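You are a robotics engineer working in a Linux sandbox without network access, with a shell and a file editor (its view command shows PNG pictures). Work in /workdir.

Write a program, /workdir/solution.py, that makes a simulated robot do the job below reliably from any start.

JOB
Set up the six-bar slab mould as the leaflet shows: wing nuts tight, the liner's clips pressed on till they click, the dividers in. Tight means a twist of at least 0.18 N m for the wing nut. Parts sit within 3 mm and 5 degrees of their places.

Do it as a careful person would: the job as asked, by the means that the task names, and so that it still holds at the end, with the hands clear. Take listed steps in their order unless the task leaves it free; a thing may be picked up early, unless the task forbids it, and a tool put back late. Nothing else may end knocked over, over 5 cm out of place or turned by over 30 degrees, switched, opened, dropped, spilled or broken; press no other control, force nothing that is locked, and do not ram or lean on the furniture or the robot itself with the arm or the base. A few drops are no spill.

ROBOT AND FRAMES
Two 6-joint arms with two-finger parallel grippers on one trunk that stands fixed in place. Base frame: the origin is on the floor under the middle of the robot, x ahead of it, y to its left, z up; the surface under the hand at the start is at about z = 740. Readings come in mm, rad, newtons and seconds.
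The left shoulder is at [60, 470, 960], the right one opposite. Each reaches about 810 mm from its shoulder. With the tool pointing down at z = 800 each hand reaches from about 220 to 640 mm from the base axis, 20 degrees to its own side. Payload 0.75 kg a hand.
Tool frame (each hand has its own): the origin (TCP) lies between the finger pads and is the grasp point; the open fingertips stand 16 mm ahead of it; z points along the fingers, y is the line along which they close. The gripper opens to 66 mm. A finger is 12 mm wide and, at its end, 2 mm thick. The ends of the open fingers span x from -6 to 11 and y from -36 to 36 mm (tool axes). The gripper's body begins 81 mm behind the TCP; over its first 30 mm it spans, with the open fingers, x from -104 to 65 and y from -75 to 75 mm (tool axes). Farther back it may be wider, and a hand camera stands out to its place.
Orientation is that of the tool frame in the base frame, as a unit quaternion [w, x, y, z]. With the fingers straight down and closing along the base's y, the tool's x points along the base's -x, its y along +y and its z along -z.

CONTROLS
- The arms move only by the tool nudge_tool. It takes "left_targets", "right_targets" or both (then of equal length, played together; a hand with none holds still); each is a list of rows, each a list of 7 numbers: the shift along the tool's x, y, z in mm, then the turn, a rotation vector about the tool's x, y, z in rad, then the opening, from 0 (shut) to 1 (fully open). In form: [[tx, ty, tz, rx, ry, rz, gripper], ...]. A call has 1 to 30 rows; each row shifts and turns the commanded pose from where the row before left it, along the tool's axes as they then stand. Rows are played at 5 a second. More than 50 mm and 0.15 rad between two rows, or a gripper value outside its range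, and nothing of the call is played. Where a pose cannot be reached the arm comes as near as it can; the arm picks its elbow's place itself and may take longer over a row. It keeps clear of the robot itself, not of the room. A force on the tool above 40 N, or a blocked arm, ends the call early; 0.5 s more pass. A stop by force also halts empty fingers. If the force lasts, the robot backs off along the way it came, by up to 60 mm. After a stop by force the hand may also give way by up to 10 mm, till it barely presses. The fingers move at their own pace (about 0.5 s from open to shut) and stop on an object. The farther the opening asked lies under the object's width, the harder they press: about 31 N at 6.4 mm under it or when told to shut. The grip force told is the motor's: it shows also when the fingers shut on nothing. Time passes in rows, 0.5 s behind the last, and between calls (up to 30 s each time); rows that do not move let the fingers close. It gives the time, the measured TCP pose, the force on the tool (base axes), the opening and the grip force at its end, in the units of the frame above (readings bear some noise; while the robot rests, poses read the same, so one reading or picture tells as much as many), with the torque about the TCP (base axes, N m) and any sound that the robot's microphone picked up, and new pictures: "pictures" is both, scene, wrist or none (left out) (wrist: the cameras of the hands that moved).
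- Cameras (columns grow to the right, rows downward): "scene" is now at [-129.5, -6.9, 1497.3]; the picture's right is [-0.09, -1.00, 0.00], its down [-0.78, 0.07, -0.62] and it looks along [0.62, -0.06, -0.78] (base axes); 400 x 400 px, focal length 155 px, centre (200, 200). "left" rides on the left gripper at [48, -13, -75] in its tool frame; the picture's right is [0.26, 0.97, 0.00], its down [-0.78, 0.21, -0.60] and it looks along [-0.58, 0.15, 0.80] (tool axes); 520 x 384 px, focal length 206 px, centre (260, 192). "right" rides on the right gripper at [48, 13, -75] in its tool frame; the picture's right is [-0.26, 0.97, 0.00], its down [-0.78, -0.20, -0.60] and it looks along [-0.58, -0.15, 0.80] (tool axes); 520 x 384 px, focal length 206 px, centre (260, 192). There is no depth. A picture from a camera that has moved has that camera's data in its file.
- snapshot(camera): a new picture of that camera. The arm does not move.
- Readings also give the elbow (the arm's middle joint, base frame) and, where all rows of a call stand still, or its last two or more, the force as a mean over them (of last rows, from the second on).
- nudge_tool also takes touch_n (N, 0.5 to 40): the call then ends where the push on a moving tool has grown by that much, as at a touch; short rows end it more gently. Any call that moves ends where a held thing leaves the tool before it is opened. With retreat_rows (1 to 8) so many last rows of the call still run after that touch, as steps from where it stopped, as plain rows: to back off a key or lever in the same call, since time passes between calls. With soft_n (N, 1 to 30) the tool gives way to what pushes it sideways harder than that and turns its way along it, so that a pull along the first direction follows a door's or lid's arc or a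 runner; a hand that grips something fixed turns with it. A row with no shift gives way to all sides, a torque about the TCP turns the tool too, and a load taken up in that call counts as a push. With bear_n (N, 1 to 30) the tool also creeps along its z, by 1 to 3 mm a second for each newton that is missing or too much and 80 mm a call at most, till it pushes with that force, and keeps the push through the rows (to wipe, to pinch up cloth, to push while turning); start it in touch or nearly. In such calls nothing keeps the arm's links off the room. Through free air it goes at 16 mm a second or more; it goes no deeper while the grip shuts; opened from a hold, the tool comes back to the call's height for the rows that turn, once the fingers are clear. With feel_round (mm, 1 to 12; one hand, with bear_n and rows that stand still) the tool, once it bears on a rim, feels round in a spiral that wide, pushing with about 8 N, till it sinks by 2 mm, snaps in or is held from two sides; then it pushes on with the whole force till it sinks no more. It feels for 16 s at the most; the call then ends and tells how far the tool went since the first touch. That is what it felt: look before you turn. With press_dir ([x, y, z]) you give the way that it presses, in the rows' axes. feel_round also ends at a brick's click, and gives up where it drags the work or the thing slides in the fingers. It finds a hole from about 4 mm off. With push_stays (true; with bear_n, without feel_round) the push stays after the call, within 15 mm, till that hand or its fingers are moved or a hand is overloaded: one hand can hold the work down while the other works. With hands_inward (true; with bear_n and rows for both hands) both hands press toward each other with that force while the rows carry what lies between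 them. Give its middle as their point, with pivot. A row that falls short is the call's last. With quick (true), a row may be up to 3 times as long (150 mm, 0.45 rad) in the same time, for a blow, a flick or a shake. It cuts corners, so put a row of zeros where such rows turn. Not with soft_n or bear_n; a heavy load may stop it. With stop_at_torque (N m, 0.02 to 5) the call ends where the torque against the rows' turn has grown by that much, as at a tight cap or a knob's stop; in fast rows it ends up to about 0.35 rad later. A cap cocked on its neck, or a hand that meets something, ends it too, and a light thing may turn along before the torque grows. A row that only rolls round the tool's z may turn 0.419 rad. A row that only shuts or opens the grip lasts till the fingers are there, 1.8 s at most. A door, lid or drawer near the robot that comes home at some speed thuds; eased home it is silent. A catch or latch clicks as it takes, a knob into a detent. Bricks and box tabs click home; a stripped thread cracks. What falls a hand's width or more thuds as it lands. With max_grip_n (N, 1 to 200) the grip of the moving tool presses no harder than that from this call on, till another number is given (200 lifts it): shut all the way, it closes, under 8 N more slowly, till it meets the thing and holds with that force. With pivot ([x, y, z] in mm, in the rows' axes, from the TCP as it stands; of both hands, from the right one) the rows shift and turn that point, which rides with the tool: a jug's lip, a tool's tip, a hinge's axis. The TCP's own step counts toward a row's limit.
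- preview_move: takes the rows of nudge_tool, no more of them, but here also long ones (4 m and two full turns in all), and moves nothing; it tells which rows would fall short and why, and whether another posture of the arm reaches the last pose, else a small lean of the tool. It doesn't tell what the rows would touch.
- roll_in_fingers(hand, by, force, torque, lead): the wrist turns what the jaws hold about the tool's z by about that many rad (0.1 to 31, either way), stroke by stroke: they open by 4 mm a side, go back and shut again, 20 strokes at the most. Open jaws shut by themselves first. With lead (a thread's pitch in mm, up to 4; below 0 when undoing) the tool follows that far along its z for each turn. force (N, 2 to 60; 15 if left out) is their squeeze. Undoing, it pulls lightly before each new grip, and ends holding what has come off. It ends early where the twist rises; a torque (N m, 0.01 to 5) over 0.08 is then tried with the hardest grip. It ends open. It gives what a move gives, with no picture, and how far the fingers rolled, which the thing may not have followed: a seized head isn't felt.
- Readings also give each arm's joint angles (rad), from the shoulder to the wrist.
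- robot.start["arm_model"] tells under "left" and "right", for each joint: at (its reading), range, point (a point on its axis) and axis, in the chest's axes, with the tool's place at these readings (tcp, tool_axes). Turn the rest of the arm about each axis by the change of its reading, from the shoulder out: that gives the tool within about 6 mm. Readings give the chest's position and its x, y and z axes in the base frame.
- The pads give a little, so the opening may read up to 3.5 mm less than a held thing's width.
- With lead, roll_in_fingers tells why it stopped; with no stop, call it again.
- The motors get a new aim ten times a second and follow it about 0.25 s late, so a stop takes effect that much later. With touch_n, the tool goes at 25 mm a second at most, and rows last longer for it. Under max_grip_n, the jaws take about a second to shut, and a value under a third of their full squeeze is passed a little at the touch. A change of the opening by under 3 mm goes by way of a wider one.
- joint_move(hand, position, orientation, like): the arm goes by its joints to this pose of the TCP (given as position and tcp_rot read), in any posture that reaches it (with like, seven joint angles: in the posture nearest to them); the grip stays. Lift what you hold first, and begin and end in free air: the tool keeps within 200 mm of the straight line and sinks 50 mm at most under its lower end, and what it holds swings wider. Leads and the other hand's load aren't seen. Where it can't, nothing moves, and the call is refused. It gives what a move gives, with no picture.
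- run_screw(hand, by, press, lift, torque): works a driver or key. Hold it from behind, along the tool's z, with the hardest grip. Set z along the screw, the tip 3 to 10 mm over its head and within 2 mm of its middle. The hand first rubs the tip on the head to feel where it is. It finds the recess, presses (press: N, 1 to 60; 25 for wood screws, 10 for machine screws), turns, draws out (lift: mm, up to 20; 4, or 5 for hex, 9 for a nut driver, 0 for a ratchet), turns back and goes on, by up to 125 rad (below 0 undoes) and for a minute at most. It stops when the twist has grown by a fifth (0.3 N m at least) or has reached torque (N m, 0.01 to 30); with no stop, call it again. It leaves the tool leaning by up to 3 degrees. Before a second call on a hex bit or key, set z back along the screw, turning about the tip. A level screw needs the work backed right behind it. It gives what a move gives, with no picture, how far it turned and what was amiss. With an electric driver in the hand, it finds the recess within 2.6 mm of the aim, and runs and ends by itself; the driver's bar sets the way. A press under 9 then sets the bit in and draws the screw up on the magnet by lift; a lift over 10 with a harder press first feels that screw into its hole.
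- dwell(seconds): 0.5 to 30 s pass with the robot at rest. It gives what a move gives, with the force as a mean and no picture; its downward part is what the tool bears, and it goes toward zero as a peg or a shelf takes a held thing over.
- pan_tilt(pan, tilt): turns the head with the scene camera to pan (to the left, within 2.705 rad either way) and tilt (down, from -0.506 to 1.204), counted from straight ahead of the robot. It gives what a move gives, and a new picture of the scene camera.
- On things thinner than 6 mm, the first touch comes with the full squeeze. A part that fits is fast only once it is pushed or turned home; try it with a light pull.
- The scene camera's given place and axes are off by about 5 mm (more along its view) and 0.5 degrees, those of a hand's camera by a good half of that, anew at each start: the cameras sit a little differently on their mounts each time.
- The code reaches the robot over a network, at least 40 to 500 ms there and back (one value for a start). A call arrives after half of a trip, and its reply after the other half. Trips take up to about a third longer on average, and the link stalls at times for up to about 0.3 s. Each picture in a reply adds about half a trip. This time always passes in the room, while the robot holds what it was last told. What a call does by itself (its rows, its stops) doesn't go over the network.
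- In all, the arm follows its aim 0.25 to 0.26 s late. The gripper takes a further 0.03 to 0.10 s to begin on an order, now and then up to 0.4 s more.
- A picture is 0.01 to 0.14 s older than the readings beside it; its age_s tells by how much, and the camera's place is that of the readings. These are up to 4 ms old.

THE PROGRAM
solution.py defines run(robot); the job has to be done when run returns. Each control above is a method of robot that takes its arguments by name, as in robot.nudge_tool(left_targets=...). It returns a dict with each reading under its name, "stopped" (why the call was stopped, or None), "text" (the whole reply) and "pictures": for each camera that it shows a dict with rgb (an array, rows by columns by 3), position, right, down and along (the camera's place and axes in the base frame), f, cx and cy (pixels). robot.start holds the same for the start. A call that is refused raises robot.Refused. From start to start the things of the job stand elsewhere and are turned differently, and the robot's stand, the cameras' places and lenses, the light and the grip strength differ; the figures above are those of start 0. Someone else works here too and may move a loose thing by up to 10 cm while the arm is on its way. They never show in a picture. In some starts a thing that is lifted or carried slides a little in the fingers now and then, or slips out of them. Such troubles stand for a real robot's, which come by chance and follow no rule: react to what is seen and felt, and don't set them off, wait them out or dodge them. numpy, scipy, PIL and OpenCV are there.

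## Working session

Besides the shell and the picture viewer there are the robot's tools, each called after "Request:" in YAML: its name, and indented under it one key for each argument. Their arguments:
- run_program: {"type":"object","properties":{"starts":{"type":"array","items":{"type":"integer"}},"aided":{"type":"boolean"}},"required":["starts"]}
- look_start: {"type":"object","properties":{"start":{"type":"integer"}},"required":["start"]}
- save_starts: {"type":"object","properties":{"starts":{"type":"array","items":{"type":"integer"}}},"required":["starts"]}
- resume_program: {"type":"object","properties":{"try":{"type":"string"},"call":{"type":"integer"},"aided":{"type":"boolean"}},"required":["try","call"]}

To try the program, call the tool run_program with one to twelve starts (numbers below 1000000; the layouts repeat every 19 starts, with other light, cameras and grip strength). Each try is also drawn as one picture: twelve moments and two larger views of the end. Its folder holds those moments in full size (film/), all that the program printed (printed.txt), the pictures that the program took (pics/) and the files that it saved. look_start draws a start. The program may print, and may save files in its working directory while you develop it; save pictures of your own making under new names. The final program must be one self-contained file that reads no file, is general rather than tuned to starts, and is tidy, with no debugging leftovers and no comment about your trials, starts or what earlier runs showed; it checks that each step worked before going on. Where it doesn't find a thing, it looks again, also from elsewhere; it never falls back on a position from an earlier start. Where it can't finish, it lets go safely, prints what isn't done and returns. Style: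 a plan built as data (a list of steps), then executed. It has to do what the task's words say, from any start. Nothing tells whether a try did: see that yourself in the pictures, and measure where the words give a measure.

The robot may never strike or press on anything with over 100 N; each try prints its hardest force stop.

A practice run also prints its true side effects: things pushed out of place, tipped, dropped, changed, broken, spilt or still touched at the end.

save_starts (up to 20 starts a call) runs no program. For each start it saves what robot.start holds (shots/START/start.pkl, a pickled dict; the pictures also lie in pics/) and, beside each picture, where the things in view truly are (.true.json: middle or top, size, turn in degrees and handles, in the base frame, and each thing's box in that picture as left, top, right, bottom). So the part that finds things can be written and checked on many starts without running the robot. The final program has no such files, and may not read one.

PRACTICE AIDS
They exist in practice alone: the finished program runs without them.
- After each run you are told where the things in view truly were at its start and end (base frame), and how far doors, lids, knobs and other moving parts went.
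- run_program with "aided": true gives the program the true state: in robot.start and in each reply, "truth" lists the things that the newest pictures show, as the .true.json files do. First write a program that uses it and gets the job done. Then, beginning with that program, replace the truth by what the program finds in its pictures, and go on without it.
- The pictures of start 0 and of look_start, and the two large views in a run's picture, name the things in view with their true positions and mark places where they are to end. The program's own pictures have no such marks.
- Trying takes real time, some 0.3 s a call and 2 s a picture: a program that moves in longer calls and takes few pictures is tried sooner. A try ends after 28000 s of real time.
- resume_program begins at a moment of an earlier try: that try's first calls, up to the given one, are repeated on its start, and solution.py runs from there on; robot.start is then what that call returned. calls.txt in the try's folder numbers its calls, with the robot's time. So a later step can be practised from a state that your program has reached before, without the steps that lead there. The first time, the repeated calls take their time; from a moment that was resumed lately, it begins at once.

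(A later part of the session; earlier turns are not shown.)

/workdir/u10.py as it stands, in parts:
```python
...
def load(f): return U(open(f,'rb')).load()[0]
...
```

```bash
cd /workdir && cat src/h_plan.py
```

```text
# ---------------------------------------------------------------- choosing grasps

@dataclass
class Grasp:
    pose: np.ndarray  # of the tool, in the part's axes
    width: float
    cost: float
    firm: bool = True  # whether it is good for seating the part, not just for carrying it

    @property
    def opening(self):
        return min(self.width + 14, FULL_OPENING)


def pinches(tip, yaw, width, leans, cost=0.0):
    """Grasps from above, the fingers reaching down to `tip`; the jaws close along y turned by yaw, and lean about it."""
    return [Grasp(shift(*tip) @ turn(2, yaw + flip) @ shift(z=5 * abs(np.sin(lean * DEGREE)))
                  @ turn(1, np.pi + lean * DEGREE) @ shift(z=-16), width, cost + (lean / 40) ** 2)
            for lean in leans for flip in (0, np.pi)]


def plate_grasps(places, height, width, cost_per_mm):
    return [grasp for x in places for grasp in pinches((x, 0, height), 0, width, range(-60, 61, 15), abs(x) * cost_per_mm)]


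def across_grasps(places, height, thickness, reach):
    """Grasps over the whole height of a plate, from either face, with the fingertips `reach` past its middle."""
    return [Grasp(shift(x, -reach * s, height / 2) @ turn(0, s * np.pi / 2) @ turn(1, slant * DEGREE) @ turn(2, flip)
                  @ shift(z=-16), height, 2 + abs(x) / 15 + (slant / 30) ** 2 + 12 / thickness)
            for x, s, slant, flip in product(places, BOTH, (-30, -15, 0, 15, 30), (0, np.pi))]


def list_grasps(kind):
    if kind is LONG_WALL:
        return plate_grasps((-60, -30, 0, 30, 60), 40, 18, 1 / 15) + across_grasps((-30, -15, 0, 15, 30), 62, 18, 5)
    if kind is END_WALL:
        return plate_grasps((-55, -30, -15, 0, 15, 30, 55), 42, 12, 1 / 30)
    if kind is LONG_DIVIDER:
        return plate_grasps((-55, -12, 0, 12, 55), 38, 3, 1 / 50)
    if kind is SHORT_DIVIDER:
        return plate_grasps((-35, -20, 20, 35), 38, 3, 1 / 50)
    if kind is LINER:
        leans = range(-45, 46, 15)
        sides = [pinches((x, s * 62, 43), 0, 4, leans, abs(x) / 20) for x in (-25, 0, 25) for s in BOTH]
        ends = [pinches((s * 92, y, 43), np.pi / 2, 4, leans, 4) for y in (-16, 16) for s in BOTH]
        return sum(sides + ends, [])
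    if kind is CLIP:
        return (pinches((0, 0, 20.5), np.pi / 2, 32, (-60, -56, -52, -46, -38, -30, -15, 0, 15, 30))
                + pinches((0, 0, 20), 0, 28, (-45, -30, -15, 0, 15, 30), 0.5))
    return pinches((0, 0, 1.5), 0, 12.6, (-40, -30, -20, -10, 0, 10, 20, 30))


@lru_cache(maxsize=None)
def grasps_of(kind):
    """The grasps of a kind of part in which only the fingers touch it."""
    def touches(grasp):
        body = np.vstack([solid.skin(12) for solid in hand_shape(0, 0).solids[6:]])
        depth = apply(grasp.pose, body) @ np.swapaxes(kind.shape.planes[..., :3], 1, 2) + kind.shape.planes[:, None, :, 3]
        return depth.max(2).min() < 4
    return [grasp for grasp in list_grasps(kind) if not touches(grasp)]


@dataclass
class Seat:
    """Where a part is to go: it comes down from `entry` above a goal, and may be let go up to `early` above it.
    The hand must be able to turn it there by `twist` either way."""
    goals: list
    entry: float
    early: float
    twist: float = 0.0


@dataclass
class Move:
    """An arm with a grasp on a part that is at a pose; the part may be let go `early` mm above it."""
    arm: Arm
    grasp: Grasp
    pose: np.ndarray
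    cost: float
    early: float = 0.0

    @property
    def tool(self):
        return self.pose @ self.grasp.pose


BACK_OFF = shift(z=-45)


def cheapest(moves, count=1):
    return sorted(moves, key=lambda move: move.cost)[:count]


class Planner:
    """Finds how a part gets to its seat: directly, by setting it down for a new grasp, or from hand to hand."""

    def __init__(self, world, part, shunned=()):
        self.world, self.part, self.shunned = world, part, shunned
        self.terrain, self.grasps = Terrain(world, [part]), grasps_of(part.kind)

    def reach(self, arm, tools, lift):
        """The cost of working at tool poses, which includes backing off from them and lifting."""
        joints, cost = arm.solve(tools)
        for near in (tools @ BACK_OFF, shift(z=lift) @ tools):
            there, more = arm.solve(near, joints)
            cost = cost + 0.3 * more + np.where(np.abs(there - joints).max(-1) < 0.8, 0, np.inf)
        return cost

    def crowding(self, arm, tool, opening):
        """The cost of having little room round the hand: infinite where there is none."""
        tools = np.array([tool @ shift(z=-back) for back in (0, 15, 45)])
        for margin, cost in ((2, 0.0), (1, 4.0)):
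            if self.terrain.hand_clearance(arm, tools, opening, margin).min() > 0:
                return cost
        return np.inf

    def candidates(self, arm, grasps, poses, lift, twist=0.0):
        """Moves that are within reach, the cheapest first; obstacles are not yet regarded."""
        holds = np.array([grasp.pose for grasp in grasps])
        costs = [self.reach(arm, np.array(poses)[:, None] @ turn(2, angle) @ holds, lift) for angle in {-twist, twist}]
        cost = np.max(costs, 0) + [grasp.cost + 3 * self.shunned.count(id(grasp)) for grasp in grasps]
        order = np.argsort(cost, axis=None)[:np.isfinite(cost).sum()]
        return [Move(arm, grasps[j], poses[i], cost[i, j]) for i, j in zip(*np.unravel_index(order, cost.shape))]

    def picks(self):
        moves = [move for arm in self.world.arms for move in self.candidates(arm, self.grasps, [self.part.pose], 40)]
        for move in moves:
            move.cost += self.crowding(move.arm, move.tool, move.grasp.opening)
        return [move for move in moves if np.isfinite(move.cost)]

    def placings(self, seat, arms, grasps):
        """For each arm, grasp and goal the best move that seats the part."""
        found, grasps = {}, [grasp for grasp in grasps if grasp.firm]
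        for arm, early in product(arms if grasps else (), np.linspace(0, seat.early, int(seat.early / 5) + 1)):
            for goal_number, goal in enumerate(seat.goals):
                for move in self.candidates(arm, grasps, [shift(z=early) @ goal], seat.entry + 8 - early, seat.twist):
                    key, cost = (arm.name, goal_number, id(move.grasp)), move.cost + early / 25
                    least = found[key].cost if key in found else np.inf
                    if cost < least - 0.5:
                        cost += self.crowding(arm, move.tool, min(move.grasp.width + 8, FULL_OPENING))
                        if cost < least:
                            found[key] = Move(arm, move.grasp, goal, cost, early)
        return list(found.values())

    def free_spots(self):
        """Poses on the board in which the part would stand free."""
        shape = self.part.kind.shape
        xs, ys = (np.arange(shape.low[i] - 3, shape.high[i] + 5, 4) for i in (0, 1))
        foot = np.column_stack(grid(xs, ys, [10.5]))
        poses = np.array([shift(x, y) @ turn(2, yaw * DEGREE) for x, y, yaw in zip(*grid(
            (-128, -100), np.arange(-210, 400, 35), np.arange(0, 360, 30)))])
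        points = apply(poses, foot)
        return list(poses[(self.terrain.clearance(points, 2) > 0) & (points[..., 0].min(1) > -152)])

    def by_table(self, takes, placings):
        """The best (cost, take, setting down, placing) with a new grasp on the board in between."""
        spots, best = self.free_spots(), []
        if not spots:
            return None
        legs = []
        for ends in (takes, placings):
            legs.append(np.array([self.reach(end.arm, np.array(spots) @ end.grasp.pose, 40) + end.cost for end in ends]))
        for spot in np.argsort(legs[0].min(0) + legs[1].min(0))[:60]:
            chosen = [next(((leg[i, spot], ends[i]) for i in np.argsort(leg[:, spot]) if np.isfinite(leg[i, spot])
                            and self.crowding(ends[i].arm, spots[spot] @ ends[i].grasp.pose, ends[i].grasp.opening) < 9), None)
                      for leg, ends in zip(legs, (takes, placings))]
            if all(chosen):
                (first, take), (second, placing) = chosen
                best.append((first + second + 4, take, Move(take.arm, take.grasp, spots[spot], 0), placing))
                if len(best) > 5:
                    break
        return min(best, key=lambda way: way[0], default=None)

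    def by_air(self, takes, placings):
        """The best (cost, take, passing on, placing) with the other hand taking over in the air."""
        middle = np.mean([arm.base[:3, 3] for arm in self.world.arms], 0)
        poses = np.array([shift(middle[0] + x, middle[1] + y, 150) @ turn(2, yaw * DEGREE) @ turn(0, tilt * DEGREE)
                          for x, y, yaw, tilt in zip(*grid((300, 380), (-100, 0, 100), range(0, 360, 30), (-30, 0, 30)))])
        poses = np.concatenate([poses @ twin for twin in self.part.kind.twins if twin[2, 2] * self.part.pose[2, 2] > -0.5])
        costs = [np.array([self.reach(end.arm, poses @ end.grasp.pose, 10) + end.cost for end in ends])
                 for ends in (takes, placings)]
        total = costs[0][:, None] + costs[1] + 3 * (1 - np.abs(poses[:, 2, 2]))
        total[np.equal.outer([end.arm.side for end in takes], [end.arm.side for end in placings])] = np.inf
        best = total.min(2)
        for i, j in zip(*np.unravel_index(np.argsort(best, axis=None)[:min(1500, np.isfinite(best).sum())], best.shape)):
            if self.side_by_side(takes[i].grasp, placings[j].grasp):
                for k in np.argsort(total[i, j])[:3]:
                    if np.isfinite(total[i, j, k]) and self.arms_clear(poses[k], takes[i], placings[j]):
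                        return total[i, j, k] + 6, takes[i], Move(placings[j].arm, placings[j].grasp, poses[k], 0), placings[j]
        return None

    def relays(self, placings):
        """Holds of the other arm from which the part can be passed on for one of the best placings."""
        return [Move(self.world.other(move.arm), grasp, move.pose, move.cost + grasp.cost + 8)
                for move in cheapest(placings, 2) for grasp in cheapest(self.grasps, 50) if self.side_by_side(grasp, move.grasp)]

    def arms_clear(self, pose, *moves):
        """Whether both arms can hold the part at this pose."""
        clouds = [move.arm.cloud(move.arm.solve(pose @ move.grasp.pose)[0]) for move in moves]
        return min(self.terrain.clearance(cloud, 2) for cloud in clouds) > 5 and all(
            cKDTree(a).query(b[-len(FOREARM_SKIN):])[0].min() > 50 for a, b in (clouds, clouds[::-1]))

    @staticmethod
    def side_by_side(first, second):
        """Whether two hands can hold a part with these grasps at once."""
        between = inverse(first.pose) @ second.pose
        if norm(between[:3, 3]) < 25:
            return False
        points = hand_shape(round(second.opening), 0).skin(10)
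        points = np.vstack([apply(between @ shift(z=-back), points) for back in (0, 40)])
        return np.isinf(hand_tree(round(first.opening)).query(points, distance_upper_bound=12)[0]).all()

    def way(self, seat):
        """(cost, take, stop on the way or None, placing); `take` is the present grasp if the part is in a hand."""
        part, placings = self.part, self.placings(seat, self.world.arms, self.grasps)
        if part.holder:
            takes = [Move(part.holder, Grasp(inverse(part.place), part.holder.opening, 0), part.pose, 0)]
            direct = [(takes[0], move) for move in self.placings(seat, [part.holder], [takes[0].grasp])]
        else:
            takes = self.picks()
            direct = [(take, move) for take, move in product(takes, placings) if take.arm is move.arm and take.grasp is move.grasp]
        ways = [(take.cost + move.cost, take, None, move) for take, move in direct]
        if takes and placings and min((way[0] for way in ways), default=np.inf) > cheapest(placings)[0].cost + 7:
            takes, placings = cheapest(takes, 80), cheapest(placings, 40)
            if part.kind in (END_WALL, LINER, NUT, CLIP):
                ways.append(self.by_table(takes, placings))
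            if part.kind not in (NUT, CLIP):
                ways.append(self.by_air(takes, placings))
                if not any(ways):
                    ways.append(self.by_air(takes, self.relays(placings)))
        return min(filter(None, ways), key=lambda way: way[0], default=None)


@lru_cache(maxsize=None)
def hand_tree(opening):
    return cKDTree(hand_shape(opening, 0).skin(5))
```

```bash
cd /workdir && cat src/i_skills.py
```

```text
# ---------------------------------------------------------------- handling parts

IN_FINGERS = spread((1.5, 0.3, 1.5), (1.0, 1.5, 0.7))  # of a part just grasped, in the tool's axes
SLIPPED = spread((3.0, 0.1, 3.0), (0.3, 4.0, 0.3))
START_TWIST = 20 * DEGREE
FORK_GAP, FORK_LIFT = 20.0, 24.0


def in_part_axes(covariance, place):
    carry = adjoint(inverse(place))
    return carry @ covariance @ carry.T


def foot_points(kind, pose):
    """The corners of the face of a part's box that is lowest in this pose, in the part's axes."""
    corners = np.array(list(product(*zip(kind.shape.low, kind.shape.high))))
    return corners[np.argsort(apply(pose, corners)[:, 2])[:4]]


class Handler(Mover):
    """Takes parts, carries them and lets them go."""

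    def glide(self, arm, tools, step=20.0, **options):
        return self.play(arm, self.straight(arm, tools, step), **options)

    def go_near(self, arm, tool, standoff, **options):
        """Travels to a standoff from which the hand can go straight to a tool pose."""
        return self.travel(arm, arm.solve(standoff, arm.solve(tool)[0])[0], **options)

    def widest(self, arm, tool, least):
        """The widest opening for which there is room: it gives the camera the best view."""
        terrain = Terrain(self.world)
        return FULL_OPENING if terrain.clearance(apply(tool, arm.shape(FULL_OPENING).skin(5)), 2) > 0 else least

    def take(self, part, move):
        """Grasps a part that stands on the table or is held by the other hand."""
        arm, grasp, giver = move.arm, move.grasp, part.holder

        def tool(back):
            return part.pose @ grasp.pose @ shift(z=-back)
        depth = min(norm(part.kind.shape.high - part.kind.shape.low) / 2, 24)
        self.go_near(arm, tool(0), tool(45), grip=self.widest(arm, tool(45), grasp.opening), look=True)
        self.confirm(arm, part)
        self.glide(arm, [tool(depth + 4)], grip=grasp.opening, look=True)
        for _ in range(4):
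            miss = to_vector(inverse(tool(0)) @ arm.tool())
            note('take miss', miss[:3], miss[3:] / DEGREE)
            if abs(miss[1]) + 8 * norm(miss[3:]) < (grasp.opening - grasp.width) / 2 - 0.8 and abs(miss[0]) < 3:
                break
            self.glide(arm, [tool(depth + 4)], look=True)
        self.glide(arm, [tool(0)], step=8, rest=1)
        place = inverse(arm.tool()) @ part.pose
        miss = to_vector(place @ grasp.pose)
        note('in', miss[:3], miss[3:] / DEGREE)
        if abs(miss[2]) > 6:
            self.glide(arm, [tool(45)])
            raise Trouble('the fingers do not get round the %s' % part.kind.name)
        self.play(arm, [None], grip=0, rest=2)
        note('width', arm.opening)
        if not grasp.width - 4 < arm.opening < grasp.width + 2.5:
            self.let_go(arm, grasp.opening)
            raise Trouble('the fingers missed the %s' % part.kind.name)
        place = from_vector(miss * (1, 0, 1, 0, 1, 0)) @ inverse(grasp.pose)
        self.world.put(part, arm.tool() @ place, in_part_axes(IN_FINGERS, place), arm)
        if giver:
            self.let_go(giver, min(giver.opening + 20, FULL_OPENING))
            self.look(arm)
        else:
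            self.glide(arm, [shift(z=rise) @ arm.tool() for rise in (6, 40)], look=True)
        self.confirm(arm, part)

    def confirm(self, arm, part):
        """Makes sure that the last picture showed a part where it is believed to be."""
        if part.misses:
            note('not seen', part.kind.name)

    def recover(self):
        for arm in self.world.arms:
            if not arm.held:
                self.glide(arm, [shift(z=30) @ arm.tool()])
        for part in self.world.parts:
            if part.lost:
                arm = self.world.arms[int(part.middle[1] < 0)]
                views = self.survey(arm, [part.middle[:2]] * 2, (180, 220))
                fit = best_fit(views, part.kind.shape, part.pose, spread((8, 8, 3), (2, 2, 6)), self.world.things([part]), 8)
                note('refound', fit.share, fit.count, fit.pose[:3, 3])
                self.world.put(part, fit.pose, spread(1.5, 1.5))
                part.lost = False

    def let_go(self, arm, opening):
        """Opens the fingers and backs away, rising as it does so if something stands behind the hand."""
        self.play(arm, [None], grip=opening, rest=1)
        tool, terrain = arm.tool(), Terrain(self.world)
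        ends = [shift(z=rise) @ tool @ shift(z=-back) for back, rise in ((45, 0), (35, 12), (28, 25))]
        end = max(ends, key=lambda end: min(terrain.hand_clearance(arm, end, opening, 2), 5))
        self.glide(arm, [tool @ shift(z=-8), end])

    def release(self, arm, covariance):
        """Takes the strain off the held part, opens the fingers and backs away."""
        part = arm.held
        self.play(arm, [arm.joints], rest=1)
        self.world.put(part, part.pose, covariance)
        self.let_go(arm, min(arm.opening + 10, FULL_OPENING))

    def set_down(self, move):
        arm, part = move.arm, move.arm.held
        tool = move.pose @ inverse(part.place)
        self.go_near(arm, tool, shift(z=35) @ tool, look=True)
        tool = move.pose @ inverse(part.place)
        self.glide(arm, [shift(z=8) @ tool, shift(z=-1.5) @ tool], step=8, rest=1)
        self.release(arm, spread((1.5, 1.5, 0.3), (0.5, 0.5, 3)))
        part.place = settled(part.pose, 0.0)

    def hand_over(self, part, move):
        giver = part.holder
        tool = move.pose @ inverse(part.place)
        self.go_near(giver, tool, tool, look=True)
        self.take(part, move)

    def watch(self, arm, target, later):
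        """Brings the other hand's camera to see a point from the side, clear of this arm's `later` tool poses."""
        other, terrain = self.world.other(arm), Terrain(self.world)
        joints, cost, directions = self.viewpoints(other, target, (160, 210))
        cost += 4 * np.abs(directions @ unit(arm.camera()[:3, 3] - target)) + 3 * directions[:, 2]
        body = cKDTree(arm.cloud(np.array([arm.joints] + self.straight(arm, later, 30))).reshape(-1, 3))
        hand = cKDTree(apply(arm.tool(), arm.shape().skin(12)))
        for index in np.argsort(cost)[:400]:
            sight = target + np.outer(np.arange(30, 160, 10), directions[index])
            if terrain.clearance(sight, 0) > 0 and self.apart(sight, hand, 18):
                cloud = other.cloud(joints[index], 12, FULL_OPENING)
                if terrain.clearance(cloud, 2) > 12 and self.apart(cloud, body, 45):
                    stops = self.route(other, joints[index])
                    if stops:
                        with suppress(Trouble):
                            self.follow(other, stops, grip=FULL_OPENING, look=True)
                            return other
        return None


class Fitter(Handler):
    """Fits parts into the mould."""

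    def __init__(self, robot, world, base):
        super().__init__(robot, world)
        self.base = base

    def bring(self, step, shunned=()):
        """Gets a part for a step into a hand that can seat it; returns that hand's move."""
        for _ in range(4):
            held = [arm.held for arm in self.world.arms if arm.held]
            parts = held or [part for part in self.world.parts if part.kind is step.kind and part.goal is None]
            ways = [(Planner(self.world, part, shunned).way(seat_of(step, self.base)), part) for part in parts]
            if not any(way for way, _ in ways):
                raise Trouble('no %s can be brought to its place' % step.kind.name)
            (_, take, stop, placing), part = min((way for way in ways if way[0]), key=lambda way: way[0][0])
            if not part.holder:
                self.take(part, take)
            elif not stop:
                return placing
            elif stop.arm is part.holder:
                self.set_down(stop)
            else:
                self.hand_over(part, stop)
        raise Trouble('the %s does not get into the right hand' % step.kind.name)

    def misfit(self, part):
        """How far each corner of a part's foot is from its place."""
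        goal = self.base.pose @ part.goal
        points = foot_points(part.kind, goal)
        return apply(part.pose, points) - apply(goal, points)

    def over_goal(self, arm, height):
        """The tool pose that holds the part `height` above its place."""
        return shift(z=height) @ self.base.pose @ arm.held.goal @ inverse(arm.held.place)

    def align(self, arm, height, watcher, tolerance):
        for _ in range(3):
            self.glide(arm, [self.over_goal(arm, height)], look=True)
            if watcher:
                self.look(watcher)
            misfit = self.misfit(arm.held) - height * Z
            note('align', misfit.mean(0), np.abs(misfit).max(0), trim=True)
            if np.abs(misfit[:, :2]).max() < tolerance:
                return

    def stir(self, arm, height, radius):
        """Rubs the held part round on what bears it, so that it drops into its seat."""
        part, phases = arm.held, np.arange(1, 23) * 0.85
        swing = np.minimum(radius / part.kind.shape.radius, 2 * DEGREE)
        goal, tools = shift(z=height) @ self.base.pose @ part.goal, []
        for size, phase in zip(np.minimum(0.4 + phases / 12, 1), phases):
            tools.append(shift(*size * radius * np.array([np.cos(phase), np.sin(phase)])) @ goal
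                         @ turn(2, size * swing * np.sin(0.62 * phase)) @ inverse(part.place))
        self.glide(arm, tools + [self.over_goal(arm, height)], rest=1)

    def depth(self, arm, watcher):
        """How high the highest corner of the held part's foot is over its place, by sight."""
        self.world.loosen(arm.held, in_part_axes(SLIPPED / 4, arm.held.place))
        for eye in filter(None, (arm, watcher)):
            self.look(eye)
        note('depth', self.misfit(arm.held)[[0, 3]])
        return self.misfit(arm.held)[:, 2].max()

    def approach(self, step, move):
        """Carries the held part over its place."""
        arm, part = move.arm, move.arm.held
        part.goal = inverse(self.base.pose) @ move.pose
        self.world.loosen(part, in_part_axes(SLIPPED, part.place))
        self.go_near(arm, self.over_goal(arm, move.early), self.over_goal(arm, step.entry + 20), look=True)

    def second_eye(self, step, move):
        """Has the other hand watch the held part go in, if there is room for it."""
        lowest = self.over_goal(move.arm, move.early)
        target = apply(move.pose, foot_points(step.kind, move.pose)).mean(0) + step.entry * Z
        return self.watch(move.arm, target, [lowest, lowest @ BACK_OFF])

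    def enter(self, step, move):
        """Lowers the held part into the mouth of its seat."""
        arm, watcher = move.arm, None
        self.approach(step, move)
        for attempt in range(8):
            if attempt == (0 if step.kind is LONG_WALL else 1):
                watcher = self.second_eye(step, move)
                note('watcher', bool(watcher))
            self.align(arm, step.entry + 4, watcher, 1.2)
            self.glide(arm, [self.over_goal(arm, step.entry - 6)], step=3, rest=1)
            if self.depth(arm, watcher) < step.entry - 3:
                return
            self.stir(arm, step.entry - 6, 2.0)
            if self.depth(arm, watcher) < step.entry - 3:
                return
        raise Trouble('the %s does not go in' % step.name)

    def leave(self, arm):
        """Lets the held part go in its place, and looks at it there."""
        part = arm.held
        self.release(arm, spread((1, 1, 2), 1))
        part.place = self.base.pose @ part.goal
        self.look(arm)
        note('end', self.misfit(part)[[0, 3]], part.misses)
        self.world.put(part, self.base.pose @ part.goal, spread((0.6, 0.6, 0.1), (0.1, 0.1, 0.3)))

    def insert(self, step, move):
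        self.enter(step, move)
        self.glide(move.arm, [self.over_goal(move.arm, move.early - 1)], step=8, rest=1)
        note('down', self.misfit(move.arm.held)[[0, 3]])
        self.leave(move.arm)

    def snap_on(self, step, move):
        """Presses a clip down, harder each time, till it clicks."""
        arm, clicks = move.arm, self.clicks
        self.enter(step, move)
        for force in (0, 8, 16, 24):
            self.glide(arm, [self.over_goal(arm, 0)], step=4, push=force, rest=2)
            note('press', force, self.misfit(arm.held)[[0, 3]], self.clicks - clicks, np.array(ROBOT.last[arm.name + '_force']), truth_of(ROBOT, CLIP, arm.held.middle))
            if self.clicks > clicks:
                break
        self.leave(arm)

    def catch_thread(self, step, move):
        """Turns the held nut on the tip of its stud, till a light pull shows that the thread has caught."""
        arm, part, watcher = move.arm, move.arm.held, None
        self.approach(step, move)
        first, last = (part.goal @ turn(2, s * START_TWIST) for s in BOTH)
        for attempt in range(6):
            if attempt == 1:
                watcher = self.second_eye(step, move)
            part.goal = first
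            self.align(arm, step.entry + 3, watcher, 0.9)
            self.glide(arm, [self.over_goal(arm, step.entry - 1)], step=2, rest=1)
            part.goal = last
            self.glide(arm, [self.over_goal(arm, step.entry - 1)], push=6, rest=1)
            pressed = part.middle[2]
            self.glide(arm, [self.over_goal(arm, step.entry + 6)], step=2, rest=1)
            note('pull', part.middle[2] - pressed, pressed)
            if part.middle[2] - pressed < 4:
                self.glide(arm, [self.over_goal(arm, step.entry - 1)], step=4)
                return
            self.world.loosen(part, in_part_axes(SLIPPED, part.place))
        raise Trouble('the thread of the %s does not catch' % step.name)

    def fork(self, arm, nut, lean, height, back=0.0):
        """The posture with the open fingers to both sides of the hub of a nut that is `height` above its seat."""
        seat = apply(self.base.pose @ nut.goal, (0, 0, 0))
        away = seat - arm.base[:3, 3]
        tips, wings = max(height + 2, 2 + 13.7 * np.sin(lean)), height + 11
        tool = (frame(None, seat + wings * Z) @ turn(2, np.arctan2(away[1], away[0])) @ turn(1, np.pi - lean)
                @ shift(z=(wings - tips) / np.cos(lean) - 16 - back))
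        return arm.solve(tool)

    def run_down(self, nut, wings):
        """Turns a nut by half turns, with the fingers as a fork round its hub, till the twist rises."""
        def rolled(joints, rolls):
            return [np.r_[joints[:5], arm.side * roll * DEGREE] for roll in rolls]
        arm, lean = min(product(self.world.arms, np.arange(0, 40, 2) * DEGREE),
                        key=lambda choice: self.fork(choice[0], nut, choice[1], 3)[1] + (choice[1] / (14 * DEGREE)) ** 2)
        high = self.fork(arm, nut, lean, 7, FORK_LIFT)[0]
        begin = min(range(-20, 160, 3), key=lambda roll: abs(np.sin(heading(arm.tool(rolled(high, [roll])[0])) - wings)))
        note('fork', lean / DEGREE, begin, high)
        self.travel(arm, rolled(high, [begin])[0], grip=FORK_GAP, look=True)
        back = []
        for stroke in range(20):
            height = max(7 - stroke / 2, 0)
            low, middle, high = (self.fork(arm, nut, lean, height, lift)[0] for lift in (0, FORK_LIFT / 2, FORK_LIFT))
            down = rolled(middle, [begin]) + rolled(low, [begin, begin])
            self.play(arm, back + down)
            stopped = self.roll(arm, arm.side * -113 * DEGREE, 0.41 if stroke < 10 else 0.17, 0.3)
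            note('stroke', stroke, arm.twist * 100, stopped, arm.joints[5] / DEGREE, apply(arm.tool(), 16 * Z) - apply(self.base.pose @ nut.goal, 0 * Z), arm.opening)
            if stopped:
                return arm
            back, begin = rolled(low, (-90, -68)) + rolled(middle, [-68]) + rolled(high, np.linspace(-68, 112, 9)), 112
        raise Trouble('the wing nut does not get tight')

    def screw_on(self, step, move):
        arm, nut = move.arm, move.arm.held
        self.catch_thread(step, move)
        wings = heading(nut.pose) + 15 * DEGREE
        self.release(arm, spread(1, (1, 1, 10)))
        nut.place = shift(z=7) @ settled(self.base.pose @ nut.goal, WALL_TOP) @ turn(2, wings - heading(self.base.pose @ nut.goal))
        nut.lost = True
        arm = self.run_down(nut, wings)
        nut.lost = False
        self.let_go(arm, FORK_GAP + 10)
        self.look(arm)
        note('tight', truth_of(ROBOT, NUT, nut.middle))
        self.world.put(nut, self.base.pose @ nut.goal, spread(0.5, (0.5, 0.5, 40)))
```

```bash
cd /workdir && for f in dev/harness.py dev/draw.py dev/state.py dev/x2.py dv.py w1.py build.py ed.py lg.sh ov.py u7.py u8.py; do echo "#### $f"; cat $f; done
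```

```text
#### dev/harness.py
import pickle, time, os, sys, traceback
np.set_printoptions(precision=2, suppress=True, linewidth=220)
LOG = open('log.txt', 'a', buffering=1)
def say(*a): print(*a, file=LOG)
class Rec:
    """dev wrapper: counts calls, keeps replies"""
    def __init__(s, robot, calls=0, keep=False):
        s._r = robot; s.start = robot.start; s.Refused = robot.Refused; s.calls = calls; s.keep = keep; s.log = []; s.last = robot.start
        s.truth = robot.start.get('truth'); s.lastname = None; s.info = {}; s.pics = 0; s.time = robot.start.get('time', 0)
    def __getattr__(s, name):
        f = getattr(s._r, name)
        def call(**kw):
            r = f(**kw); s.calls += 1; s.lastname = name; s.time = r.get('time', s.time); s.pics += len(r.get('pictures') or {})
            if 'left_position' in r: s.last = r; s.moved = s.calls
            if r.get('truth'): s.truth = r['truth']
            if s.keep: s.log.append((name, kw, r))
            L = [l for l in r.get('text', '').split('\n') if l.strip() and not l.startswith(('time:', 'left_', 'right_', 'chest', 'head pan', 'left joints allow', 'right joints allow', 'truth', 'picture'))]
            if L and name != 'snapshot': say('   !!', s.calls, name, ' | '.join(L)[:400])
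            return r
        return call
#### dev/draw.py
def draw(view, things, scale=2, crop=None, mask=True):
    im = np.clip(view.rgb, 0, 255).astype(np.uint8)[:, :, ::-1].copy()
    if mask: im[view.hidden > 0] = im[view.hidden > 0] // 2 + np.array([30, 0, 0], np.uint8)
    im = cv2.resize(im, None, fx=scale, fy=scale, interpolation=cv2.INTER_CUBIC)
    for i, (shape, pose) in enumerate(things):
        e = Edges(view, shape, pose, things[:i] + things[i + 1:])
        if not e.count: continue
        sc, off, hid = e.search(3); f = (sc * np.exp(-.5 * (off / .6) ** 2)).sum(1)
        for u, w, h in zip(e.pixels, f, hid[:, 6]):
            if not h: cv2.circle(im, tuple(int(v) for v in ((u + .5) * scale - .5) * 16), 13, (0, 255, 0) if w > .3 else (0, 255, 255) if w > .12 else (255, 0, 255), -1, cv2.LINE_AA, 4)
    if crop is not None:
        c, r = crop; c = np.clip(np.array(c), r, view.size - r); x0, y0 = ((c - r) * scale).astype(int); im = im[y0:y0 + int(2 * r * scale), x0:x0 + int(2 * r * scale)]
    return im[::-1, ::-1].copy()
#### dev/state.py
import io, hashlib
KINDLIST = [BOARD, BASE, EMPTY_NEST, LONG_WALL, END_WALL, NUT, LINER, CLIP, LONG_DIVIDER, SHORT_DIVIDER]
CLASSES = dict(World=World, Arm=Arm, Part=Part)
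class P(pickle.Pickler):
    def persistent_id(s, o):
        if isinstance(o, Kind): return ('k', KINDLIST.index(o))
        if isinstance(o, type) and o in CLASSES.values(): return ('c', o.__name__)
class U(pickle.Unpickler):
    def persistent_load(s, p): return KINDLIST[p[1]] if p[0] == 'k' else CLASSES[p[1]]
import glob
def startno(): return int(os.getcwd().split('start')[-1].split('_')[0])
def checkpoint(robot, world, label, extra=None):
    os.makedirs('/workdir/states', exist_ok=True); r = robot.last
    name = '/workdir/states/%d_%.1f_%s.pkl' % (startno(), r['time'], '_'.join('%.1f' % v for v in list(r['left_position']) + list(r['right_position'])))
    with open(name, 'wb') as f: P(f).dump((world, robot.moved, extra, robot.info))
    say('CHECKPOINT', label, 'call', robot.moved, 't %.0f' % robot.time)
def restore(robot):
    r = robot.start; here = np.r_[r['time'], r['left_position'], r['right_position']]
    F = sorted(glob.glob('/workdir/states/%d_*.pkl' % startno()), key=lambda f: norm(np.array(os.path.basename(f)[:-4].split('_')[1:], float) - here))
    say('restored', F[0], here)
    world, robot.calls, extra, robot.info = U(open(F[0], 'rb')).load(); return world, extra
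BOARDS = [(482,-80),(532,-30),(482,20),(532,-30),(432,-30),(482,20),(482,20),(532,20),(482,20),(482,20),(532,20),(482,20),(432,-30),(482,20),(482,-30),(432,70),(482,-30),(482,-80),(482,20)]
KINDS = {'long wall':LONG_WALL,'end wall':END_WALL,'small liner':LINER,'long divider':LONG_DIVIDER,'short divider':SHORT_DIVIDER,'wing nut':NUT,'liner clip':CLIP,'mould base':BASE}
def layout(): return int(os.getcwd().split('start')[-1].split('_')[0]) % 19
def truth_of(robot, kind, near):
    ts = [(np.array(t['centre']) - [*BOARDS[layout()], 749], t['yaw'], t['tilt']) for t in robot.truth or [] if KINDS.get(t['name']) is kind]
    return min(ts, key=lambda t: norm(t[0] - near), default=None)
def add_truth(world):
    for t in pickle.load(open('/workdir/truth.pkl', 'rb'))[layout()]:
        k = KINDS.get(t['name'])
        if k and k is not BASE:
            T = frame(None, t['c']) @ turn(2, t['yaw'] * DEGREE) @ frame(None, -k.shape.centre)
            if k is LONG_WALL and t['tilt'] > 80: T = frame(None, t['c']) @ turn(2, t['yaw'] * DEGREE) @ turn(0, np.pi / 2) @ shift(z=-31)
            world.add(k, T, spread((1.5, 1.5, 1), (1 + t['tilt'] % 90 * .7,) * 2 + (2,)))
ROBOT = None
def note(*a, trim=False):
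    say('  [%d %.0fs]' % (ROBOT.calls, ROBOT.time), *[' '.join(str(np.round(x, 2 if np.shape(x) == (6,) else 1)).split()) if isinstance(x, (np.ndarray, float)) else x for x in a])
SHOTS = [0]
def spy(on=True):
    """saves an overlay of every absorbed view"""
    ab = World.absorb
    def absorb(s, arm, picture):
        v = ab(s, arm, picture); os.makedirs('o', exist_ok=True); SHOTS[0] += 1
        pickle.dump((ROBOT.calls, arm.name, v.camera, v.focal, np.median(arm.tints, 0), np.packbits(v.hidden > 0), [(KINDLIST.index(p.kind), p.pose, p.holder and p.holder.name, p.goal is not None) for p in [s.board] + s.parts], arm.tool(), arm.opening), open('views.pkl', 'ab'))
        cv2.imwrite('o/%03d_%s.jpg' % (ROBOT.calls, arm.name), draw(v, s.things(), 2, mask=False)); return v
    World.absorb = absorb
    op = Mover.play
    def play(s, arm, path, *a, **k):
        q0 = arm.joints
        try: return op(s, arm, path, *a, **k)
        finally:
            t = [p for p in path if p is not None]
            if t:
                e = arm.joints - t[-1]
                pickle.dump((arm.name, ROBOT.calls, q0, np.array(t), arm.aim, arm.joints, arm.weight(t[-1]), arm.held and arm.held.kind.name, sys._getframe(2).f_code.co_name), open('plays.pkl', 'ab'))
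                if VERBOSE or np.abs(e).max() > 0.04: say('      play', ROBOT.calls, arm.name, len(path), 'e', (e * 1e3).round(0), 'w %.1f' % arm.opening, *((t[-1],) if np.abs(e).max() > 0.06 else ()))
    Mover.play = play
VERBOSE = 0
def begin(robot):
    global ROBOT
    ROBOT = robot = Rec(robot)
    if robot.start['time'] > 0: return (robot,) + restore(robot)
    world = World(robot.start, find_board(robot.start['pictures']['scene']))
    world.add(BASE, shift(BASE_X), spread((0.7, 0.7, 0.05), (0.02, 0.02, 0.3))); m = Mover(robot, world)
    for arm in world.arms:
        s = arm.side; m.park(world.other(arm))
        m.survey(arm, [(30, 20 * s), (0, 80 * s), (-120, 40 * s), (-120, 200 * s), (-120, 340 * s), (-100, 460 * s), (0, 330 * s), (80, 460 * s), (130, 330 * s), (90, 190 * s)])
    add_truth(world); world.surveyed = True
    checkpoint(robot, world, 'surveyed', 0)
    return robot, world, 0
def steps(robot, world, f, numbers):
    for i in numbers:
        step = PLAN[i]; say('STEP', step.name)
        for attempt in range(3):
            try:
                move = f.bring(step); checkpoint(robot, world, 'holding ' + step.name, i)
                {NUT: f.screw_on, CLIP: f.snap_on}.get(step.kind, f.insert)(step, move); checkpoint(robot, world, 'done ' + step.name, i + 1); break
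            except Trouble as t:
                say('TROUBLE', t)
                if 'slipped' not in str(t): raise
                f.recover()
#### dev/x2.py
VERBOSE = 0
def run(robot):
    robot, world, first = begin(robot); spy()
    f = Fitter(robot, world, world.parts[0])
    try:
        for p in world.parts:
            if p.goal is not None and not p.holder: world.put(p, f.base.pose @ p.goal, spread((0.6, 0.6, 0.1), (0.1, 0.1, 0.3)))
        steps(robot, world, f, [i for i in [0, 1, 2, 3, 7, 8, 9, 10, 11, 12, 13, 14, 15] if i >= first])
    except Exception: say(traceback.format_exc()); print('failed')
#### dv.py
"""dev helpers for offline work"""
from prog import *
import prog, pickle, time, glob, sys
from mont import mont
np.set_printoptions(precision=2, suppress=True, linewidth=220)
BOARDS=[(482,-80),(532,-30),(482,20),(532,-30),(432,-30),(482,20),(482,20),(532,20),(482,20),(482,20),(532,20),(482,20),(432,-30),(482,20),(482,-30),(432,70),(482,-30),(482,-80),(482,20)]
exec(open('/workdir/dev/draw.py').read())
KINDS={'long wall':LONG_WALL,'end wall':END_WALL,'small liner':LINER,'long divider':LONG_DIVIDER,'short divider':SHORT_DIVIDER,'wing nut':NUT,'liner clip':CLIP}
def surveylog(s): return pickle.load(open(glob.glob(f'/workdir/runs/01[56]_start{s}/log.pkl')[0],'rb'))
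def truths(s):
    try: return pickle.load(open('/workdir/truth.pkl','rb'))[s]
    except Exception: pass
    start,log,_=surveylog(s); T={}
    for r in [start]+[r for _,_,r in log]:
        for t in r.get('truth') or []:
            T[(t['name'],*np.round(np.array(t['centre'])/6))]=t
    out=[]
    for t in T.values():
        t=dict(t); t['c']=np.array(t['centre'])-[*BOARDS[s],749]
        if not any(o['name']==t['name'] and norm(o['c']-t['c'])<5 for o in out): out.append(t)
    return out
def truepose(t): k=KINDS[t['name']]; return frame(None,t['c'])@turn(2,t['yaw']*DEGREE)@frame(None,-k.shape.centre)
def replay(s,each=None):
    start,log,aims=surveylog(s)
    w=World(start,find_board(start['pictures']['scene'])); w.add(BASE, shift(BASE_X), spread((0.7, 0.7, 0.05), (0.02, 0.02, 0.3))); V=[]
    if each: each(w)
    for name,kw,r in log:
        w.read(r)
        for a in w.arms:
            if a.name in (r.get('pictures') or {}):
                v=w.absorb(a,r['pictures'][a.name]); v.arm=a; v.joints=a.joints; v.raw=r['pictures'][a.name]['rgb']; V.append(v)
    return w,V
def mkview(raw,cam,f,tint,hid,name=None):
    v=View(dict(rgb=raw,f=f,cx=raw.shape[1]/2,cy=raw.shape[0]/2),cam); v.tones-=tint.astype(np.float32); v.hidden=np.unpackbits(hid).reshape(v.hidden.shape).astype(np.float32); v.name=name; return v
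def views(s): return [mkview(*x) for x in pickle.load(open('/workdir/vs/%d.pkl'%s,'rb'))]
#### w1.py
from dv import *
import warnings; warnings.simplefilter('ignore')
s=int(sys.argv[1]); V=views(s); xs,ys=np.arange(-220.,260,1.5),np.arange(-560.,600,1.5); out=[]
def small(v):
    t=v.tones; u=np.clip((t-(3,-2,-2))*64,0,255).astype(np.uint8); bg=cv2.medianBlur(u,51).astype(np.float32)/64+np.float32((3,-2,-2))
    return t-bg
D=[small(v) for v in V]
z=8
M=np.array([[map_of(v,v.rgb[...,c].copy(),xs,ys,z) for c in range(3)] for v in V]); out.append(np.nan_to_num(np.nanmedian(M,0)).transpose(1,2,0))
F=np.array([map_of(v,np.clip(norm(d*(1,2,2))/0.35-0.3,0,1).astype(np.float32),xs,ys,z) for v,d in zip(V,D)]); out.append(np.nan_to_num(np.nanmean(F,0))[...,None].repeat(3,2)*255)
out.append((np.isfinite(F).sum(0)*20)[...,None].repeat(3,2))
cv2.imwrite('v/m.png',cv2.resize(np.vstack([o[::-1,::-1,::-1] for o in out]).clip(0,255).astype(np.uint8),None,fx=1.3,fy=1.3))
#### build.py
import sys,glob
src=''.join(open(f).read() for f in sorted(glob.glob('/workdir/src/*.py')))
open('/workdir/prog.py','w').write(src)
if len(sys.argv)>1:
    tail='' if sys.argv[1]=='final' else '\n\n'+''.join(open('/workdir/dev/%s.py'%n).read() for n in ('harness','draw','state'))+'\n'+open('/workdir/dev/%s.py'%sys.argv[1]).read()
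    open('/workdir/solution.py','w').write(src+tail)
#### ed.py
import re
def rep(f,a,b,n=1):
    p='/workdir/'+f if '/' in f else [g for g in __import__('glob').glob('/workdir/src/'+f+'*.py')][0]
    s=open(p).read(); assert s.count(a)>=1,('missing',a[:80]); assert n!=1 or s.count(a)==1,('many',a[:80]); open(p,'w').write(s.replace(a,b))
def redef(f,name,new):
    """replace a def/class (by its indent) with new text"""
    p='/workdir/'+f if '/' in f else [g for g in __import__('glob').glob('/workdir/src/'+f+'*.py')][0]
    L=open(p).read().split('\n'); I=[i for i,l in enumerate(L) if re.match(r'\s*(def|class) '+name+r'\b',l)]; assert len(I)==1,(name,I)
    i=I[0]; ind=len(L[i])-len(L[i].lstrip()); j=i+1
    while j<len(L) and (not L[j].strip() or len(L[j])-len(L[j].lstrip())>ind): j+=1
    while not L[j-1].strip(): j-=1
    if not new.strip():
        while j<len(L) and not L[j].strip(): j+=1
    L[i:j]=new.strip('\n').split('\n') if new.strip() else []; open(p,'w').write('\n'.join(L))
def add(f,new):
    p='/workdir/'+f if '/' in f else [g for g in __import__('glob').glob('/workdir/src/'+f+'*.py')][0]
    open(p,'a').write(new)
#### lg.sh
#!/bin/bash
# lg.sh RUN [tail]
for d in runs/$1*; do echo "== $d"; grep -v '^    [^ ]\|^     *[~^]\|^  File.*solution.py.*in run$\|^Traceback' $d/log.txt | tail -${2:-40} | cut -c1-${3:-200}; done
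#### ov.py
"""ov.py RUN cols scale calls... : montage of overlays (nearest call; suffix l/r picks a hand; p prefix = plain picture)"""
import sys,glob,os
from mont import mont
d=glob.glob('/workdir/runs/%s*'%sys.argv[1])[0]; out=[]
for a in sys.argv[4:]:
    F=sorted(glob.glob(d+'/o/*.jpg')); 
    if a[-1] in 'lr': F=[f for f in F if os.path.basename(f)[:-4].split('_')[1][0]==a[-1]]; a=a[:-1]
    out.append(min(F,key=lambda f:abs(int(os.path.basename(f).split('_')[0])-int(a))))
mont(out,'/workdir/v/m.png',int(sys.argv[2]),float(sys.argv[3]))
#### u7.py
from dv import *
from u8 import desc
def desc0(m):
    T=m.tool; q,c=m.arm.solve(T); return '%s w%d x%+d ln%d c%.1f'%(m.arm.name[0],m.grasp.width,m.grasp.pose[0,3]+16*m.grasp.pose[0,2],np.degrees(np.arccos(-T[2,2]))*np.sign(T[2,0]+1e-6),c)
for s in eval(sys.argv[1]):
    d=pickle.load(open(f'shots/{s}/start.pkl','rb')); w=World(d,shift(*BOARDS[s],749)); w.surveyed=True; base=w.add(BASE,shift(BASE_X),spread(1,1))
    for t in truths(s):
        if t['name'] in KINDS:
            T=truepose(t)
            if t['name']=='long wall' and t['tilt']>80: T=frame(None,t['c'])@turn(2,t['yaw']*DEGREE)@turn(0,np.pi/2)@shift(z=-31)
            elif t['tilt']>3: T[2,3]=0
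            w.add(KINDS[t['name']],T,spread(1,1))
    print('== layout',s,BOARDS[s])
    for st in PLAN:
        t0=time.time(); seat=seat_of(st,base); c=[(Planner(w,p).way(seat),p) for p in w.parts if p.kind is st.kind and p.goal is None]; ok=[x for x in c if x[0]]
        if not ok: print('  ',st.name,'NO WAY'); p=c[0][1]; p.goal=p.place=seat.goals[0]; continue
        (cost,take,stop,pl),p=min(ok,key=lambda x:x[0][0]); p.goal=p.place=pl.pose
        if len(sys.argv)<3 or cost>float(sys.argv[2]): print('  %-19s %4.1f'%(st.name,cost),desc(take),'|',stop and (stop.pose[:3,3].round(),desc(stop)),'|',desc(pl),'early',round(pl.early),'%d/%d %.1fs'%(len(ok),len(c),time.time()-t0))
#### u8.py
from dv import *
def desc(m):
    T=m.tool; q,c=m.arm.solve(T); g=m.grasp.pose; return '%s w%d x%+d ln%d az%d cam%+.1f c%.1f e%d'%(m.arm.name[0],m.grasp.width,g[0,3]+16*g[0,2],np.degrees(np.arccos(-T[2,2])),np.degrees(np.arctan2(T[1,2],T[0,2])),T[2,0],m.cost,m.early)
def world(s):
    d=pickle.load(open(f'shots/{s}/start.pkl','rb')); w=World(d,shift(*BOARDS[s],749)); w.surveyed=True; base=w.add(BASE,shift(BASE_X),spread(1,1))
    for t in truths(s):
        if t['name'] in KINDS:
            T=truepose(t)
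            if t['name']=='long wall' and t['tilt']>80: T=frame(None,t['c'])@turn(2,t['yaw']*DEGREE)@turn(0,np.pi/2)@shift(z=-31)
            elif t['tilt']>3: T[2,3]=0
            w.add(KINDS[t['name']],T,spread(1,1))
    return w,base
if __name__=='__main__':
  for s in eval(sys.argv[1]):
    w,base=world(s); print('==',s,BOARDS[s])
    for i,st in enumerate(PLAN):
        seat=seat_of(st,base); ps=[p for p in w.parts if p.kind is st.kind and p.goal is None]; p=ps[0]
        if i in eval(sys.argv[2]):
            P=Planner(w,p); c=[m for a in w.arms for m in P.candidates(a,P.grasps,seat.goals,seat.entry+8)]
            pl=P.placings(seat,w.arms,P.grasps)
            print(st.name,'cand',len(c),[desc(m) for m in cheapest(c,3)],'\n    placings',len(pl),[desc(m) for m in cheapest(pl,4)])
            for p2 in ps:
                k=Planner(w,p2).picks(); print('    picks',p2.middle.round(),len(k),[desc(m) for m in cheapest(k,2)])
        p.goal=p.place=seat.goals[0]
```

```bash
cd /workdir && python3 build.py && python3 w1.py 3 && python3 -c "
import pickle,numpy as np
np.set_printoptions(precision=1,suppress=True)
T=pickle.load(open('truth.pkl','rb'))
for s in (0,3,9):
    print(s)
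    for t in T[s]: print('  ',t['name'],t['c'].round(1),t['size'],t['yaw'],t['tilt'])
"
```

```text
0
   long wall [  0. 195.  31.] [290.0, 18.0, 62.0] 0.0 0
   end wall [ 70. 310.  31.] [141.0, 12.0, 62.0] 0.0 0
   long wall [121. 441.  22.] [290.0, 18.0, 62.0] 172.0 0
   end wall [ 70. 370.  31.] [141.0, 12.0, 62.0] 0.0 0
   small liner [ 102. -371.   31.] [188.0, 128.0, 62.0] -159.0 0
   long divider [ -35. -300.   31.] [178.0, 3.0, 56.0] -90.0 0
   short divider [ -80. -300.   31.] [118.0, 3.0, 56.0] -90.0 0
   short divider [-125. -300.   31.] [118.0, 3.0, 56.0] -90.0 0
   wing nut [-187.  436.    0.] [35.0, 13.0, 18.0] 29.0 0
   wing nut [-83. 461.   0.] [35.0, 13.0, 18.0] -94.0 0
   wing nut [-190.  246.    0.] [35.0, 13.0, 18.0] -96.0 0
   liner clip [-147.  337.   14.] [32.0, 32.0, 29.0] -168.0 0
   liner clip [-170.  152.   10.] [32.0, 32.0, 29.0] 20.0 19
   liner clip [-143. -195.   10.] [32.0, 32.0, 29.0] 85.0 17
   liner clip [-136. -132.   14.] [32.0, 32.0, 29.0] 142.0 0
   slab mould board [0. 0. 6.] [850.0, 300.0, 30.0] -90.0 0
   wing nut [210. 342.   0.] [35.0, 13.0, 18.0] -133.0 0
   mould base [40.  0. 42.] [290.0, 190.0, 84.0] -90.0 0
   leaflet [297.  61. 124.] [420.0, 193.0, 265.0] -94.0 0
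3
   long wall [  0. 195.  31.] [290.0, 18.0, 62.0] 0.0 0
   end wall [ 70. 310.  31.] [141.0, 12.0, 62.0] 0.0 0
   long wall [121. 476.   5.] [290.0, 18.0, 62.0] -171.0 95
   end wall [ 70. 370.  31.] [141.0, 12.0, 62.0] 0.0 0
   small liner [  86. -385.   31.] [188.0, 128.0, 62.0] 96.0 0
   long divider [ -35. -300.   31.] [178.0, 3.0, 56.0] -90.0 0
   short divider [ -80. -300.   31.] [118.0, 3.0, 56.0] -90.0 0
   short divider [-125. -300.   31.] [118.0, 3.0, 56.0] -90.0 0
   wing nut [-75. 345.   9.] [35.0, 13.0, 18.0] -119.0 0
   wing nut [ 37. 338.   9.] [35.0, 13.0, 18.0] 6.0 0
   wing nut [-135.  125.    9.] [35.0, 13.0, 18.0] -157.0 0
   liner clip [-52. 252.  14.] [32.0, 32.0, 29.0] -135.0 0
   liner clip [-174.   71.    5.] [32.0, 32.0, 29.0] -174.0 0
   liner clip [-115.  -77.   14.] [32.0, 32.0, 29.0] -41.0 0
   liner clip [-168. -216.   10.] [32.0, 32.0, 29.0] 64.0 17
   slab mould board [0. 0. 6.] [850.0, 300.0, 30.0] -90.0 0
   mould base [40.  0. 42.] [290.0, 190.0, 84.0] -90.0 0
   wing nut [-124.  377.    9.] [35.0, 13.0, 18.0] -41.0 0
   slat [  15. -785.   -1.] [12.0, 88.0, 17.0] -92.0 0
9
   long wall [  0. 195.  31.] [290.0, 18.0, 62.0] 0.0 0
   end wall [ 70. 310.  31.] [141.0, 12.0, 62.0] 0.0 0
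   long wall [  0. 250.  31.] [290.0, 18.0, 62.0] 0.0 0
   end wall [ 70. 370.  31.] [141.0, 12.0, 62.0] 0.0 0
   small liner [  57. -261.   31.] [188.0, 128.0, 62.0] -88.0 0
   long divider [ -35. -300.   31.] [178.0, 3.0, 56.0] -90.0 0
   short divider [ -80. -300.   31.] [118.0, 3.0, 56.0] -90.0 0
   short divider [-125. -300.   31.] [118.0, 3.0, 56.0] -90.0 0
   wing nut [-43. 354.   9.] [35.0, 13.0, 18.0] -45.0 0
   wing nut [-83. 147.   9.] [35.0, 13.0, 18.0] 90.0 0
   wing nut [103. 479.   0.] [35.0, 13.0, 18.0] 57.0 0
   liner clip [-173.  129.    5.] [32.0, 32.0, 29.0] -75.0 0
   liner clip [-167.   33.   10.] [32.0, 32.0, 29.0] 165.0 21
   liner clip [-112.  -63.   14.] [32.0, 32.0, 29.0] -92.0 0
   liner clip [-168. -114.    5.] [32.0, 32.0, 29.0] -177.0 0
   slab mould board [0. 0. 6.] [850.0, 300.0, 30.0] -90.0 0
   mould base [40.  0. 42.] [290.0, 190.0, 84.0] -90.0 0
   leaflet [323.  11. 124.] [420.0, 193.0, 265.0] -99.0 0
   wing nut [-171.  312.   -3.] [35.0, 13.0, 18.0] -107.0 118
   slat [  15. -785.   -1.] [12.0, 88.0, 17.0] -92.0 0
```

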